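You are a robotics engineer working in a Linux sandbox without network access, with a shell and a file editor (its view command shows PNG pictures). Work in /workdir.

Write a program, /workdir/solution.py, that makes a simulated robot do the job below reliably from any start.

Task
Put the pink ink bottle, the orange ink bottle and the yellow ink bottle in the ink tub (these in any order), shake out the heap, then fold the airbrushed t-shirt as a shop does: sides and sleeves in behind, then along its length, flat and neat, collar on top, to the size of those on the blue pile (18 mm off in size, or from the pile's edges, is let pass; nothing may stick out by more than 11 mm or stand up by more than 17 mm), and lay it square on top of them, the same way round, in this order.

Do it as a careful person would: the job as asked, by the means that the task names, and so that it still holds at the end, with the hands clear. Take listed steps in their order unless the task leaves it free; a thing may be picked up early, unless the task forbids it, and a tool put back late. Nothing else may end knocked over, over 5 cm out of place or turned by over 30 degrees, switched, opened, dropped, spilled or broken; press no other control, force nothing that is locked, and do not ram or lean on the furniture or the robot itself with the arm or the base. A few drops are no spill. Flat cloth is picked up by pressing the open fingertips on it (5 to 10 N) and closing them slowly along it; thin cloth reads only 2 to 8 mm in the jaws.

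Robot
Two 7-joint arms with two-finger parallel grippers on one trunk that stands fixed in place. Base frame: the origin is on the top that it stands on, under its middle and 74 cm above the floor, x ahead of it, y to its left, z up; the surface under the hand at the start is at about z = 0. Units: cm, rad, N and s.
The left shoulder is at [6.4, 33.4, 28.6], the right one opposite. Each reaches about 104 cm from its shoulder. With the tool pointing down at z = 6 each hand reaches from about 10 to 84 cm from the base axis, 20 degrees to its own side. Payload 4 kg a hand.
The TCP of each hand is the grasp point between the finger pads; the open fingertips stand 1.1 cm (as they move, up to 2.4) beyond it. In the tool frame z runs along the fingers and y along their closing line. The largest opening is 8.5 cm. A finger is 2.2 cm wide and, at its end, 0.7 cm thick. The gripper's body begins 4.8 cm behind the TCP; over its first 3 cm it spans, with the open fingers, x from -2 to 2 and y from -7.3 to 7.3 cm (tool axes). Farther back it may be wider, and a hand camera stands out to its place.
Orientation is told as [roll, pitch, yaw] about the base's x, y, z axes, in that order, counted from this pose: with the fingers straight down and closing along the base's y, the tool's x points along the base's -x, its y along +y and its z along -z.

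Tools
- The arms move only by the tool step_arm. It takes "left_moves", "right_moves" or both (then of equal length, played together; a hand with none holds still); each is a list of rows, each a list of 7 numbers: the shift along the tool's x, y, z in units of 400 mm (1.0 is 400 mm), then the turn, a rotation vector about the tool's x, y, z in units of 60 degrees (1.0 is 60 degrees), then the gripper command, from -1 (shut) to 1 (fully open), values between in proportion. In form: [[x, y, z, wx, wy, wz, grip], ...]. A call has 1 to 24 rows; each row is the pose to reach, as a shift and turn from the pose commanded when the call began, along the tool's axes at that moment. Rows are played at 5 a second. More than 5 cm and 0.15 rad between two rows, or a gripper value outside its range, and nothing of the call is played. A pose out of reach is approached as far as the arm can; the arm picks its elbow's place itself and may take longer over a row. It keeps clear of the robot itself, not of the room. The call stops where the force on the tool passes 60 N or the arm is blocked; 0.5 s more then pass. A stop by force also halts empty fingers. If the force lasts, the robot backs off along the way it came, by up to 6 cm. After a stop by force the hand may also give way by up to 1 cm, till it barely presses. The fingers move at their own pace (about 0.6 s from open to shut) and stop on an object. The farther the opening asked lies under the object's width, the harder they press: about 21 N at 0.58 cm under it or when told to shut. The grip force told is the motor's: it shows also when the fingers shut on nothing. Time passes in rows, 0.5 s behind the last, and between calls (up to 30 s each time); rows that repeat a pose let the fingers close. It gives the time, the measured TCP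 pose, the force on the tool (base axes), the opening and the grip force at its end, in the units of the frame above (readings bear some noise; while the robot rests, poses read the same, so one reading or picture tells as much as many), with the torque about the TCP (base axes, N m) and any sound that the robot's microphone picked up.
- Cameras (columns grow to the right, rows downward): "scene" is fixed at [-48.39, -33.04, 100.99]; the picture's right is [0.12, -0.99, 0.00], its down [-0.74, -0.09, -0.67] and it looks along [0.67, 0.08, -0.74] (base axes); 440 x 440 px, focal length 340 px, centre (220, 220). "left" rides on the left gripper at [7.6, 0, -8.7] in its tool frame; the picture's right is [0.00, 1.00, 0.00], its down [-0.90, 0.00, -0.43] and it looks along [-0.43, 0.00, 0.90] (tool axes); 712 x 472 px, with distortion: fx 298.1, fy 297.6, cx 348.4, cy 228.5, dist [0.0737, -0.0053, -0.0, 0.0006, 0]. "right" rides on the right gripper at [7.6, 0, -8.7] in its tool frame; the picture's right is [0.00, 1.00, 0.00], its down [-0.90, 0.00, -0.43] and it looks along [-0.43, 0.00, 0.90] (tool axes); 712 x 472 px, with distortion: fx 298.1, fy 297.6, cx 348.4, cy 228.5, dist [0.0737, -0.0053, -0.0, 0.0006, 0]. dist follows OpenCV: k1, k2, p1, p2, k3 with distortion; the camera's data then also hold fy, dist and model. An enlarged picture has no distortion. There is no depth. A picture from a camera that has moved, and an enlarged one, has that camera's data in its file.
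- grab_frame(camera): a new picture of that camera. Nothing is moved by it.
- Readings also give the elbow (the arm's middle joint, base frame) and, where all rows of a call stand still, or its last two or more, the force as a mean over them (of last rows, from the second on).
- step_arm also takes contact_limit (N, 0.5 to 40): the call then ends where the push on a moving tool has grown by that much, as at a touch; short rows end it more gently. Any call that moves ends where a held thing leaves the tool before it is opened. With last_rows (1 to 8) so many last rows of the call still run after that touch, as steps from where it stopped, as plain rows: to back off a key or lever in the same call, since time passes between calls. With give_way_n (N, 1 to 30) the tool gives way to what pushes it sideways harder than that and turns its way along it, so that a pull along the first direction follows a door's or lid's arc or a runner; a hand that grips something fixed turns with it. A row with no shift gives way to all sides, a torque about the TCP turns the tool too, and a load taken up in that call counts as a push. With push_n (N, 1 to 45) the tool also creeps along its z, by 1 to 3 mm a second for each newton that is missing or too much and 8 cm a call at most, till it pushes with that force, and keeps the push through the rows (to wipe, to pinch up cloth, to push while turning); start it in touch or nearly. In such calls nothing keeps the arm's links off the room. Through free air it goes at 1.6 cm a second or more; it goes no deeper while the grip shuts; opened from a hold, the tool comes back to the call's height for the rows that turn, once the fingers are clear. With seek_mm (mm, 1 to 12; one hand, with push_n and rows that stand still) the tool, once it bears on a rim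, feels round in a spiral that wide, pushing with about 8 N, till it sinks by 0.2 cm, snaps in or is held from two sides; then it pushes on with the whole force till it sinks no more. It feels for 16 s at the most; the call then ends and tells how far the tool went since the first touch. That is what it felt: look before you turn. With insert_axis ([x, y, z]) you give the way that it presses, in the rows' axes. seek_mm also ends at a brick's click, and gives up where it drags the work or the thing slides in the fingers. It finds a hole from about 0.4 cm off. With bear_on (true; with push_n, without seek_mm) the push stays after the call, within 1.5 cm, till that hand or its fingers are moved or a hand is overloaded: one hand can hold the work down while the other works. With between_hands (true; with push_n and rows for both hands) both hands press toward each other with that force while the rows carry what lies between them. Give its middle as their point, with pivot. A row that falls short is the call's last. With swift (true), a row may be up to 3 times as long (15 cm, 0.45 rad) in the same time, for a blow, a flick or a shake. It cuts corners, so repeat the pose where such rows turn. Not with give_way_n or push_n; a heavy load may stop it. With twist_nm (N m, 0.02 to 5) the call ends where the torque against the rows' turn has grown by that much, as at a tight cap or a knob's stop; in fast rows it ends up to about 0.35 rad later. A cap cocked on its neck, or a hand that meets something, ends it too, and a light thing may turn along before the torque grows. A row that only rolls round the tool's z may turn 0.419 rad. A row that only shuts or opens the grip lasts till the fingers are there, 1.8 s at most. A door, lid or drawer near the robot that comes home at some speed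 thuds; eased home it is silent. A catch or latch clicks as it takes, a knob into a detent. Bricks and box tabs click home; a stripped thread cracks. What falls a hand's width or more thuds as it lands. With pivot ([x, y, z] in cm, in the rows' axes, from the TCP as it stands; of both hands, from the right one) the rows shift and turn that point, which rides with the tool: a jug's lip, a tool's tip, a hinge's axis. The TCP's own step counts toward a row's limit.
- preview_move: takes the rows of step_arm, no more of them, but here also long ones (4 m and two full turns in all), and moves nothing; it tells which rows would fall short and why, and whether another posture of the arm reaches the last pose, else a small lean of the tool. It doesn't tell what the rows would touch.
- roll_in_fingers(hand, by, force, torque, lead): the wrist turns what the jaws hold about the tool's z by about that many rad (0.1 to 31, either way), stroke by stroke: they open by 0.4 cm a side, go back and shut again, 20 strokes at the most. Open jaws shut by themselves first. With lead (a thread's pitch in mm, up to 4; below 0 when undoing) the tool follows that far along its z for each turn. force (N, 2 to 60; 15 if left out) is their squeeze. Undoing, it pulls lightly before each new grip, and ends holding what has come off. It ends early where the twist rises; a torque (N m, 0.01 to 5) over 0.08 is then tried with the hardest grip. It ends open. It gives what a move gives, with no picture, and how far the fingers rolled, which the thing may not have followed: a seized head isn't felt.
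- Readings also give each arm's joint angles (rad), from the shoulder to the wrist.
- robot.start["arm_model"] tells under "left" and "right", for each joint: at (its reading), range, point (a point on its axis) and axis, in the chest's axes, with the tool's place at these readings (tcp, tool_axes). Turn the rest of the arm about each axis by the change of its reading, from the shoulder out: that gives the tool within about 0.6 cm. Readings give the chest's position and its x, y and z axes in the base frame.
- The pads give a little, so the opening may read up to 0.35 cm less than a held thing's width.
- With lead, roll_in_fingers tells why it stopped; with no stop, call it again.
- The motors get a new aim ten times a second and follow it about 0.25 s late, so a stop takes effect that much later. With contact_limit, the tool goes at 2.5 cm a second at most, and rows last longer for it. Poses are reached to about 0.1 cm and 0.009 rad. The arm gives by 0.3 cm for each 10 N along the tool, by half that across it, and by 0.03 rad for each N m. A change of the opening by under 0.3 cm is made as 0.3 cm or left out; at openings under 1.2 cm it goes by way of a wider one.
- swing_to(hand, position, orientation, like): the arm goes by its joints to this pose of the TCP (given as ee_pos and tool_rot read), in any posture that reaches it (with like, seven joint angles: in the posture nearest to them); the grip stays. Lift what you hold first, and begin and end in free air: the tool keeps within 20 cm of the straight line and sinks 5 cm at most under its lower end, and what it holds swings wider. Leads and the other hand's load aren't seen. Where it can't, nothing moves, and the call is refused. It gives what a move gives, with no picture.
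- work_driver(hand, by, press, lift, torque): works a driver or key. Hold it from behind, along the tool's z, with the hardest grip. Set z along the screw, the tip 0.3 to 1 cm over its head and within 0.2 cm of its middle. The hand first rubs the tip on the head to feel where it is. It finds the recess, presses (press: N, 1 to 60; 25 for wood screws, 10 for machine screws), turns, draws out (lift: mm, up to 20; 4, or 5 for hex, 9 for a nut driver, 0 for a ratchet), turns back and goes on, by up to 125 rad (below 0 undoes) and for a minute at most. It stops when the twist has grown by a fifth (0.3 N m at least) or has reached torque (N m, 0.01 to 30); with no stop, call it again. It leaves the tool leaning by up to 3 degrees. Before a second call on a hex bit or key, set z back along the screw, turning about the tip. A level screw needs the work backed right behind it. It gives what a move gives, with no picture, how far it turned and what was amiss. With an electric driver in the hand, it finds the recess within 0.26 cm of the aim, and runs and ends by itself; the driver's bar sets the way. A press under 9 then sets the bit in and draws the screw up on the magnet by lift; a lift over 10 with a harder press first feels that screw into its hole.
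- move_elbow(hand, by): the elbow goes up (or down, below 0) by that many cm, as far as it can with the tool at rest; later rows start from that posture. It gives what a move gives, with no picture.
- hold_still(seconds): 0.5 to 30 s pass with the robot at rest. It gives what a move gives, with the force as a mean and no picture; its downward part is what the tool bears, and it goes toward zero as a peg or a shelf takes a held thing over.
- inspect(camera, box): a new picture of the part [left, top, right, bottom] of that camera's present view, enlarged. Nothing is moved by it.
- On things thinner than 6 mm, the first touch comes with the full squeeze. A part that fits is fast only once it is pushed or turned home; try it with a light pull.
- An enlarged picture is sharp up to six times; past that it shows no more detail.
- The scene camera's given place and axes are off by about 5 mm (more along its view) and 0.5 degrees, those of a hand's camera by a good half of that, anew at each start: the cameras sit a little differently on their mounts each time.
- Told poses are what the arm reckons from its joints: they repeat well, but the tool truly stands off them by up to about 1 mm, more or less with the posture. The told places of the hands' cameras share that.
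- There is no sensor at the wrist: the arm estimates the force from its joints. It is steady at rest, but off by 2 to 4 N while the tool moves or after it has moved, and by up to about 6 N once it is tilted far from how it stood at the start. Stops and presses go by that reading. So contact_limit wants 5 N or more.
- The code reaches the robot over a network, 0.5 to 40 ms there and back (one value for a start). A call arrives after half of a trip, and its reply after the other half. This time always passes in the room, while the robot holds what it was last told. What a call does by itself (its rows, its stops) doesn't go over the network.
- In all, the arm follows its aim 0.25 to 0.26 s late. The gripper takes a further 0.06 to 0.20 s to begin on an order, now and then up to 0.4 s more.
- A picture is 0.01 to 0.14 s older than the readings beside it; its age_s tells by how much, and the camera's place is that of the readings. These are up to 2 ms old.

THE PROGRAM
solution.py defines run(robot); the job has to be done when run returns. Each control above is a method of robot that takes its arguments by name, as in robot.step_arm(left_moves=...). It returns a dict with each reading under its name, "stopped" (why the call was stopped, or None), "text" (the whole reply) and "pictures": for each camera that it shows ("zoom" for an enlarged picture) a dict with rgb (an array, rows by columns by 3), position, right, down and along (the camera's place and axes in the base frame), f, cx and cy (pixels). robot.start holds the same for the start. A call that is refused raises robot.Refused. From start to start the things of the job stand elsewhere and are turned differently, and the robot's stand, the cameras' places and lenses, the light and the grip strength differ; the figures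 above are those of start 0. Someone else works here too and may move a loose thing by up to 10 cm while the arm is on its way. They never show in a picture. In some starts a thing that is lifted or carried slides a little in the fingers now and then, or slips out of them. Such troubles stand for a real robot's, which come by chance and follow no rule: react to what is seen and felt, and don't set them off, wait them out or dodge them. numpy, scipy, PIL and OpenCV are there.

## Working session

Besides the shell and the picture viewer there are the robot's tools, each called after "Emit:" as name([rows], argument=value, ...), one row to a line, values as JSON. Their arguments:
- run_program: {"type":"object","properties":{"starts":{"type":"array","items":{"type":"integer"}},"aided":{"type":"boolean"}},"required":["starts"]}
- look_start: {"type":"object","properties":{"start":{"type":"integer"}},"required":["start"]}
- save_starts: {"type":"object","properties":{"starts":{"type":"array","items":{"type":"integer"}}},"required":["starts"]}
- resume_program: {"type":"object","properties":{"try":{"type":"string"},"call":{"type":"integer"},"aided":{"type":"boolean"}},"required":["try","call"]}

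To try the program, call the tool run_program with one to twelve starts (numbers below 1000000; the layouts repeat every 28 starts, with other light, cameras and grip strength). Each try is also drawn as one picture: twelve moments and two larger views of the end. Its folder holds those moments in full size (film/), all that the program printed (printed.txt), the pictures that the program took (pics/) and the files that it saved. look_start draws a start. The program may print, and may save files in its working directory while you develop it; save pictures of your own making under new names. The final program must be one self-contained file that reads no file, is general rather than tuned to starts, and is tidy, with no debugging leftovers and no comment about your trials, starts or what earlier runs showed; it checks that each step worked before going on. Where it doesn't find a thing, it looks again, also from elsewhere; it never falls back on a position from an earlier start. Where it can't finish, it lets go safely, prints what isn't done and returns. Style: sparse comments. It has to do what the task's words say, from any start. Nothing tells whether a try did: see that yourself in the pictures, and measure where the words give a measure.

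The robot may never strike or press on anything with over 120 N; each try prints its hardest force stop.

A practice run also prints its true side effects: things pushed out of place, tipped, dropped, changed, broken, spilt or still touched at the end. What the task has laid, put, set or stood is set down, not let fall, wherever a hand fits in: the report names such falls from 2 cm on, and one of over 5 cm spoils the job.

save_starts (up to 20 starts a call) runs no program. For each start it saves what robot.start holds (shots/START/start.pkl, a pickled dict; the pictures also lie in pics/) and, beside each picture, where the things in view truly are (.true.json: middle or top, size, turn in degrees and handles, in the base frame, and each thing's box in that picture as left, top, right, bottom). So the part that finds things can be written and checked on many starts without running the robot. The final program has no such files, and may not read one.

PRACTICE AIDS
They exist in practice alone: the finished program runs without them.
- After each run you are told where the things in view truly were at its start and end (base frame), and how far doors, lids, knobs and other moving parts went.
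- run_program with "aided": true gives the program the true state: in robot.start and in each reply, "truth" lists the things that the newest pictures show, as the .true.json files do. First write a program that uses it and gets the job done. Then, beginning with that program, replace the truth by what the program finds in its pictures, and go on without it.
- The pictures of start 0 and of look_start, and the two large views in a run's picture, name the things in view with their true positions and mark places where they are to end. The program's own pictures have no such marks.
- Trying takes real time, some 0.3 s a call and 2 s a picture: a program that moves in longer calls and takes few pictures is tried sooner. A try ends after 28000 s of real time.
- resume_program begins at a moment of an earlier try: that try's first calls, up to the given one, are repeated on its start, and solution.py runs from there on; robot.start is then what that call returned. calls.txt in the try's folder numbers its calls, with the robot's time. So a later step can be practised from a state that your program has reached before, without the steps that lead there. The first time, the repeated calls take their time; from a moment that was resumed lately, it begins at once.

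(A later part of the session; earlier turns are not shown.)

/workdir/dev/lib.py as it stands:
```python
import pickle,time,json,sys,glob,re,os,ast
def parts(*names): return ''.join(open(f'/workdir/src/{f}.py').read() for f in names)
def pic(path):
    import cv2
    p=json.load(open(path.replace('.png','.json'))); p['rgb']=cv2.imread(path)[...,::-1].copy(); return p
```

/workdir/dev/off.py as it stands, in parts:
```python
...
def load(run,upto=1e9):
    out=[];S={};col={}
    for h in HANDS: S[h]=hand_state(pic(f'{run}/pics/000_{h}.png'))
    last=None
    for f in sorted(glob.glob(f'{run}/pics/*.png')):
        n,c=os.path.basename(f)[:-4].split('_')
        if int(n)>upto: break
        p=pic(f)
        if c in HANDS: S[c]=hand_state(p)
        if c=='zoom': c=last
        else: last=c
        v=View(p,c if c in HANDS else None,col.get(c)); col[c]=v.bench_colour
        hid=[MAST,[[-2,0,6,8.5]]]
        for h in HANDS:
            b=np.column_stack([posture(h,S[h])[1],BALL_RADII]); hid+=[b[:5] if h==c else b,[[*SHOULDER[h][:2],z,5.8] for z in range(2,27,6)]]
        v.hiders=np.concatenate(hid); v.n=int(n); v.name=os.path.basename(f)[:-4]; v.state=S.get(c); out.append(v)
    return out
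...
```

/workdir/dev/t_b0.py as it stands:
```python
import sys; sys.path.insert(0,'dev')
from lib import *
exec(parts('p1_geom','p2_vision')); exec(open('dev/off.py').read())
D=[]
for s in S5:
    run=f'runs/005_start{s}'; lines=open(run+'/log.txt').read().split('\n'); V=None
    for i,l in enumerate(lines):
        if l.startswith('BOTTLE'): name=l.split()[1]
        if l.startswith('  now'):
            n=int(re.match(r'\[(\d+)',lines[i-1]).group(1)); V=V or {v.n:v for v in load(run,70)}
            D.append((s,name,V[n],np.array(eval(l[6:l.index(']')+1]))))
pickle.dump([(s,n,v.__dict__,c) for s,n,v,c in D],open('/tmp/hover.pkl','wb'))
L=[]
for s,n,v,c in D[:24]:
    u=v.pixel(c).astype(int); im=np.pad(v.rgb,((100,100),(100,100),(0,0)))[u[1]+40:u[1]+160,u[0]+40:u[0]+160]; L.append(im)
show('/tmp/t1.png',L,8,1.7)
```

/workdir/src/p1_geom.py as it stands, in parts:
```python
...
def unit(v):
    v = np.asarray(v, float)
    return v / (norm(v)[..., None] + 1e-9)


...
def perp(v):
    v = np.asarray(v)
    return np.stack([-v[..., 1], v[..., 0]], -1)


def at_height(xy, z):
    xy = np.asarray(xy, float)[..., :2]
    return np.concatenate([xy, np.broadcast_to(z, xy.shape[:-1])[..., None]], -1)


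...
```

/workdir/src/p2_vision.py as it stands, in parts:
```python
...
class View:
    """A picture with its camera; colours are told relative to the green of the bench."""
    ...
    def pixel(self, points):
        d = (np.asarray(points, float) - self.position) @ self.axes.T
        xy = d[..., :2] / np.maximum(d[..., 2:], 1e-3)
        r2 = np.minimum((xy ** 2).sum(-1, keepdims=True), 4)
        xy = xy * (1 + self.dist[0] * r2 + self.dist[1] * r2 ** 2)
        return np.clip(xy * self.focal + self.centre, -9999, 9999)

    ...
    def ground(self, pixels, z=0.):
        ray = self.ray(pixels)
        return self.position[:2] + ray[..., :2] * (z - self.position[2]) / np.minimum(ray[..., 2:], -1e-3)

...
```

View /tmp/t1.png

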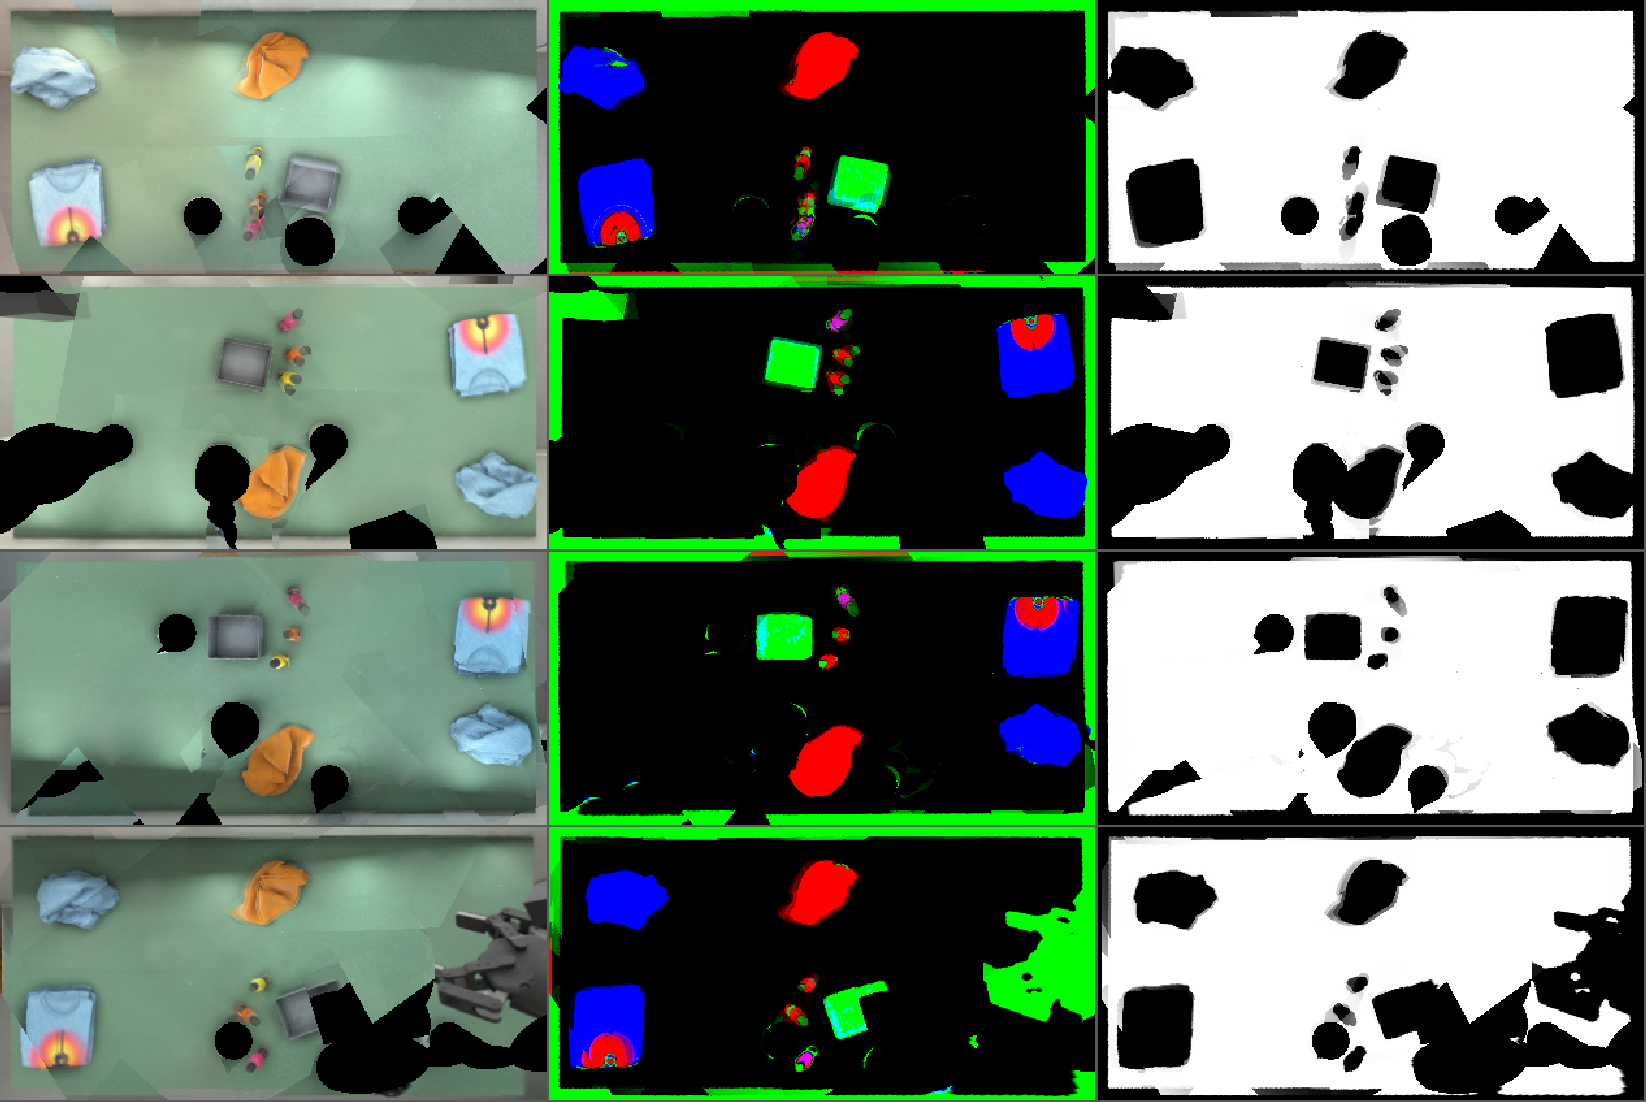

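```bash
cd /workdir; for s in 0 1 8 17; do echo $s $(ls runs/005_start$s/pics/*.png | xargs -n1 basename | head -26 | tr '\n' ' '); grep -v '^{' runs/005_start$s/log.txt | grep -B1 '  now' | cut -c1-60 | head -3; done; grep -v '^{' runs/005_start17/log.txt | cut -c1-150 | head -30; head -5 runs/005_start17/calls.txt | cut -c1-200
```

```text
0 000_left.png 000_right.png 000_scene.png 003_left.png 004_right.png 006_left.png 009_left.png 011_right.png 014_left.png 017_right.png 018_right.png 019_zoom.png 021_left.png 026_left.png 027_scene.png 032_left.png 036_right.png 041_right.png 042_scene.png 047_right.png 051_left.png 056_left.png 057_scene.png 062_left.png 065_right.png 066_zoom.png
[17 t=37.0 R=99] grab  {'camera': 'left'} 
  now [24.4, -16.6, 5.0] [ 24.4 -16.6]
--
1 000_left.png 000_right.png 000_scene.png 003_left.png 004_right.png 006_left.png 009_right.png 012_left.png 014_right.png 017_right.png 020_right.png 021_right.png 022_zoom.png 025_left.png 030_left.png 031_scene.png 036_left.png 038_left.png 043_left.png 044_scene.png 049_left.png 054_right.png 061_right.png 062_scene.png 067_right.png 070_right.png
[19 t=45.4 R=114] grab  {'camera': 'left'} 
  now [25.5, -20.4, 5.0] [ 25.5 -20.4]
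--
8 000_left.png 000_right.png 000_scene.png 003_left.png 004_right.png 006_left.png 009_right.png 011_left.png 014_right.png 017_right.png 018_right.png 019_zoom.png 022_left.png 027_left.png 028_scene.png 033_left.png 035_left.png 040_left.png 041_scene.png 046_left.png 048_left.png 053_left.png 054_scene.png 059_left.png 062_right.png 063_zoom.png
[17 t=44.0 R=102] grab  {'camera': 'left'} 
  now [29.0, -12.3, 5.0] [ 29.  -12.3]
--
17 000_left.png 000_right.png 000_scene.png 003_left.png 004_right.png 006_left.png 010_right.png 013_right.png 016_left.png 018_right.png 021_right.png 022_right.png 023_zoom.png 026_left.png 031_left.png 032_scene.png 037_left.png 041_right.png 047_right.png 048_scene.png 053_right.png 056_right.png 062_right.png 063_scene.png 068_right.png 071_right.png
[20 t=49.7 R=129] grab  {'camera': 'left'} 
  now [23.5, -23.5, 5.0] [ 23.5 -23.5]
--
VARIANT {'mode': 'pos', 'd': 0.15, 'o': 6.0, 'heap': 'far', 'hold': 'top', 'dir': 1.5707963267948966, 'slack': 0.8}
[1 t=5.7 R=8] step 19  |l [54.28, -1.93, 28.81] F[-0.7, -1.2, 1.2] w8.52 |r [43.02, -61.51, 32.8] F[-0.8, 0.8, -0.6] w8.52 
[2 t=5.7 R=11] grab  {'camera': 'left'} 
[3 t=5.7 R=14] grab  {'camera': 'right'} 
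[4 t=10.5 R=27] step 10  |l [29.22, -3.2, 62.04] F[1.3, 0.3, 1.3] w8.52 
[5 t=10.5 R=30] grab  {'camera': 'left'} 
[6 t=14.3 R=41] step 5  |l [34.09, 13.89, 50.07] F[1.2, -0.5, 1.6] w8.52 
[7 t=19.2 R=48] step 22  |r [29.15, 3.15, 72.03] F[0.0, 0.2, -1.8] w8.52 
[8 t=19.2 R=50] grab  {'camera': 'right'} 
[9 t=25.7 R=60] step 22  |r [29.81, -57.42, 49.96] F[1.1, -0.4, -1.9] w8.52 
[10 t=25.7 R=63] grab  {'camera': 'right'} 
[11 t=32.0 R=79] step 18  |l [29.77, 57.33, 50.01] F[-0.2, -0.1, -0.2] w8.52 
[12 t=32.0 R=83] grab  {'camera': 'left'} 
[13 t=35.6 R=90] step 5  |r [11.97, -66.51, 50.02] F[3.8, 0.2, -1.2] w8.52 
[14 t=35.6 R=91] grab  {'camera': 'right'} 
BENCH [ 29.6  -21.01   1.57] [164.21  80.31] [-1]
THINGS {'mast': (array([-2.,  0.,  0.]), array([12.,  2.])), 'left': (array([ 6., 33.,  0.]), array([0., 0.])), 'right': (array([  6., -33.,   0.]), a
[15 t=42.8 R=105] step 8  |r [14.85, -84.23, 37.93] F[-0.2, 0.9, 0.2] w8.52 
[16 t=42.8 R=108] grab  {'camera': 'right'} 
[17 t=42.8 R=111] grab  {'camera': 'right'} 
[18 t=42.8 R=113] insp  {'camera': 'right', 'box': [125, 56, 426, 351]} 
BOTTLE yellow ink bottle left 4.0 3.2 [ 23.5  -23.5    7.    -1.27   0.    -0.     6.  ] [ 12.02 -12.43   7.4   -1.44   0.    -0.     5.  ]
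[19 t=49.7 R=126] step 22  |l [23.48, -23.47, 19.96] F[-0.7, -0.2, 0.2] w8.52 
[20 t=49.7 R=129] grab  {'camera': 'left'} 
  now [23.5, -23.5, 5.0] [ 23.5 -23.5]
[21 t=53.6 R=136] step 9  |l [23.42, -23.4, 7.02] F[0.2, 0.5, 2.5] w3.56 
[22 t=54.8 R=137] step 3  |l [23.44, -23.47, 20.37] F[-0.3, -0.8, -1.4] w3.56 
[23 t=56.5 R=140] step 4  |l [11.92, -12.41, 20.38] F[-1.3, -0.2, -1.3] w3.56 
[24 t=56.5 R=141] grab  {'camera': 'left'} 
[25 t=56.5 R=142] grab  {'camera': 'scene'} 
1 5.7 s step_arm
2 5.8 s grab_frame
3 5.8 s grab_frame
4 10.5 s step_arm
5 10.5 s grab_framexargs: basename: terminated by signal 13
xargs: basename: terminated by signal 13
xargs: basename: terminated by signal 13
xargs: basename: terminated by signal 13
```

```bash
cd /workdir; python - <<'EOF'
s=open('dev/off.py').read()
s=s.replace("""    for f in sorted(glob.glob(f'{run}/pics/*.png')):
        n,c=os.path.basename(f)[:-4].split('_')
""","""    calls=[0,0,0]+[int(l.split()[0]) for l in open(f'{run}/calls.txt') if 'grab' in l or 'inspect' in l]
    for n,f in zip(calls,sorted(glob.glob(f'{run}/pics/*.png'),key=lambda f:int(os.path.basename(f).split('_')[0]))):
        c=os.path.basename(f)[:-4].split('_')[1]
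""")
open('dev/off.py','w').write(s)
EOF
python dev/t_b0.py
```

```text
(no output)
```

View /tmp/t1.png

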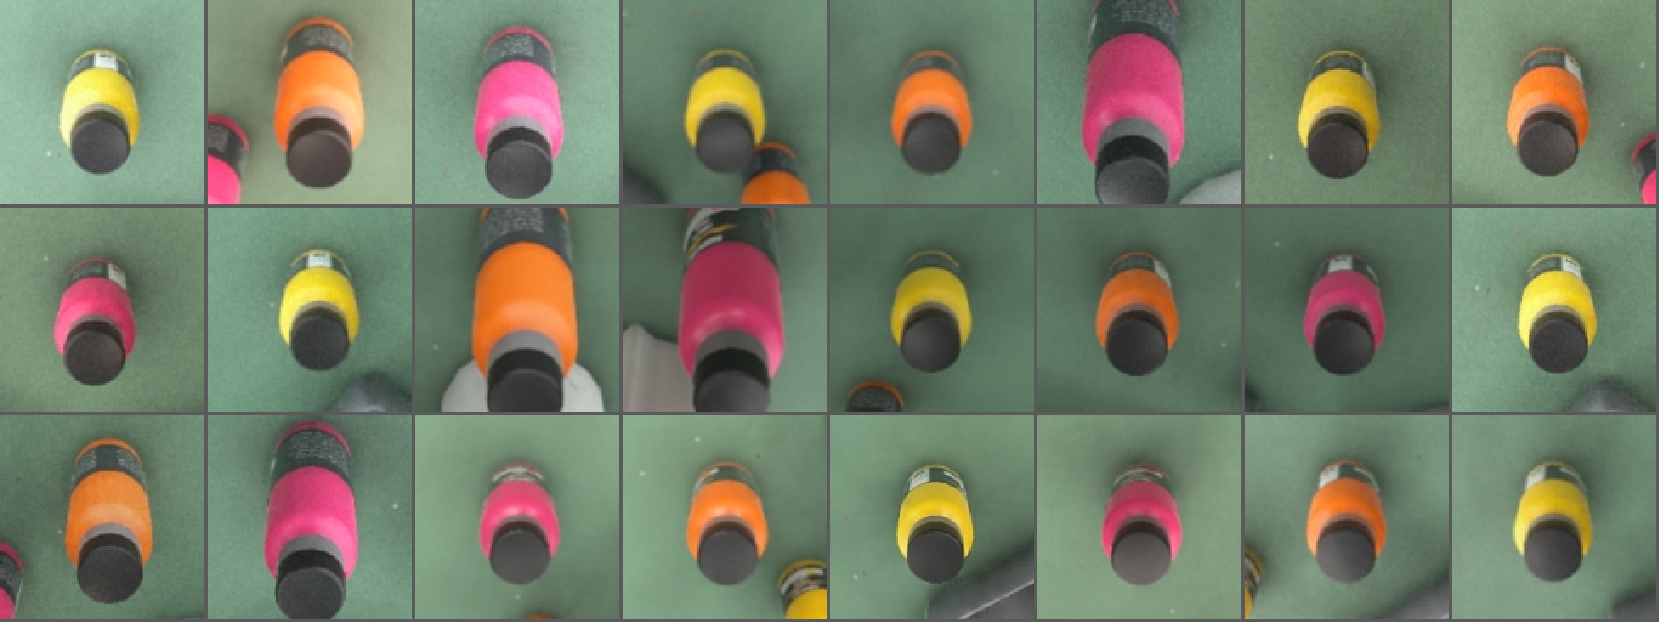

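```bash
cd /workdir; cat > dev/t_b1.py <<'EOF'
import sys; sys.path.insert(0,'dev')
from lib import *
exec(parts('p1_geom','p2_vision')); exec(open('dev/off.py').read())
np.set_printoptions(precision=2,suppress=True,linewidth=200)
D=pickle.load(open('/tmp/hover.pkl','rb')); R=[]; H={}
for s,n,d,c in D:
    v=View.__new__(View); v.__dict__=d
    g,b=v.green+v.bench_colour[0],v.blue+v.bench_colour[1]
    g,b=v.green+.35,v.blue+.09
    sat=np.hypot(g,b); hue=np.degrees(np.arctan2(b,g))%360
    lab,_=ndimage.label(sat>.85); u=v.pixel(at_height(c[:2]+1.7*unit(v.position[:2]-c[:2]),5.8)).astype(int); m=lab==lab[u[1],u[0]]
    H.setdefault(n,[]).append(np.r_[np.percentile(hue[m],[5,50,95]),np.median(sat[m])])
    px=np.argwhere(m)[:,::-1].mean(0); e=unit(c[:2]-v.position[:2])
    R.append([[(c[:2]-v.ground(px,z))@e,(c[:2]-v.ground(px,z))@perp(e)] for z in (5,5.5,6,6.5,7)])
for n in H: print(n,np.min(H[n],0),np.max(H[n],0))
R=np.array(R); print(R.mean(0).T,R.std(0).T,np.abs(R-R.mean(0)).max(0).T,sep='\n')
EOF
python dev/t_b1.py; grep -v '^{' runs/005_start4/log.txt | grep -B2 -A3 'left the' | cut -c1-200;  grep -v '^{' runs/005_start1/log.txt | grep -B2 -A2 'left the' | cut -c1-260
```

```text
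yellow [303.29 307.6  308.97   1.4 ] [307.11 310.78 314.7    1.83]
orange [261.91 272.11 279.74   1.2 ] [271.23 284.48 288.11   1.46]
pink [195.19 197.72 203.06   1.32] [200.23 203.01 209.24   1.63]
[[0.47 0.65 0.83 1.01 1.19]
 [0.02 0.02 0.02 0.02 0.02]]
[[0.16 0.17 0.19 0.22 0.25]
 [0.2  0.2  0.19 0.19 0.18]]
[[0.37 0.41 0.45 0.49 0.53]
 [0.44 0.43 0.42 0.41 0.4 ]]
  now [17.2, -23.9, 5.0] [ 17.2 -23.9]
[31 t=55.1 R=154] step 10  |l [17.2, -23.93, 6.97] F[-1.4, -1.0, -1.7] w3.56 
[32 t=56.3 R=156] step 3  |l [17.21, -23.92, 20.56] F[-1.8, -0.9, -1.9] w0.0 STOP stopped in row 3 (left hand): the held thing left the tool; the commanded pose is now the measured one
[33 t=59.5 R=159] step 13  |l [16.66, -0.86, 20.44] F[-2.2, -0.7, -0.4] w0.0 
[34 t=59.5 R=160] grab  {'camera': 'left'} 
[35 t=59.5 R=161] grab  {'camera': 'scene'} 
[61 t=126.4 R=458] step 9  |r [57.35, -66.8, 2.81] F[-0.4, 0.1, 8.9] w0.72 
[62 t=127.3 R=467] step 1  |r [57.22, -66.68, 6.2] F[-0.1, 1.8, 0.5] w0.67 
[63 t=129.4 R=494] step 18  |r [57.12, -66.68, 40.88] F[-0.8, 2.5, 1.7] w0.0 STOP stopped in row 9 (right hand): the held thing left the tool; the commanded pose is now the measured one
[64 t=132.7 R=504] step 8 {'swift': True} |r [57.1, -66.65, 40.8] F[0.5, 2.8, 0.9] w0.0 
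[65 t=132.7 R=505] grab  {'camera': 'scene'} 
```

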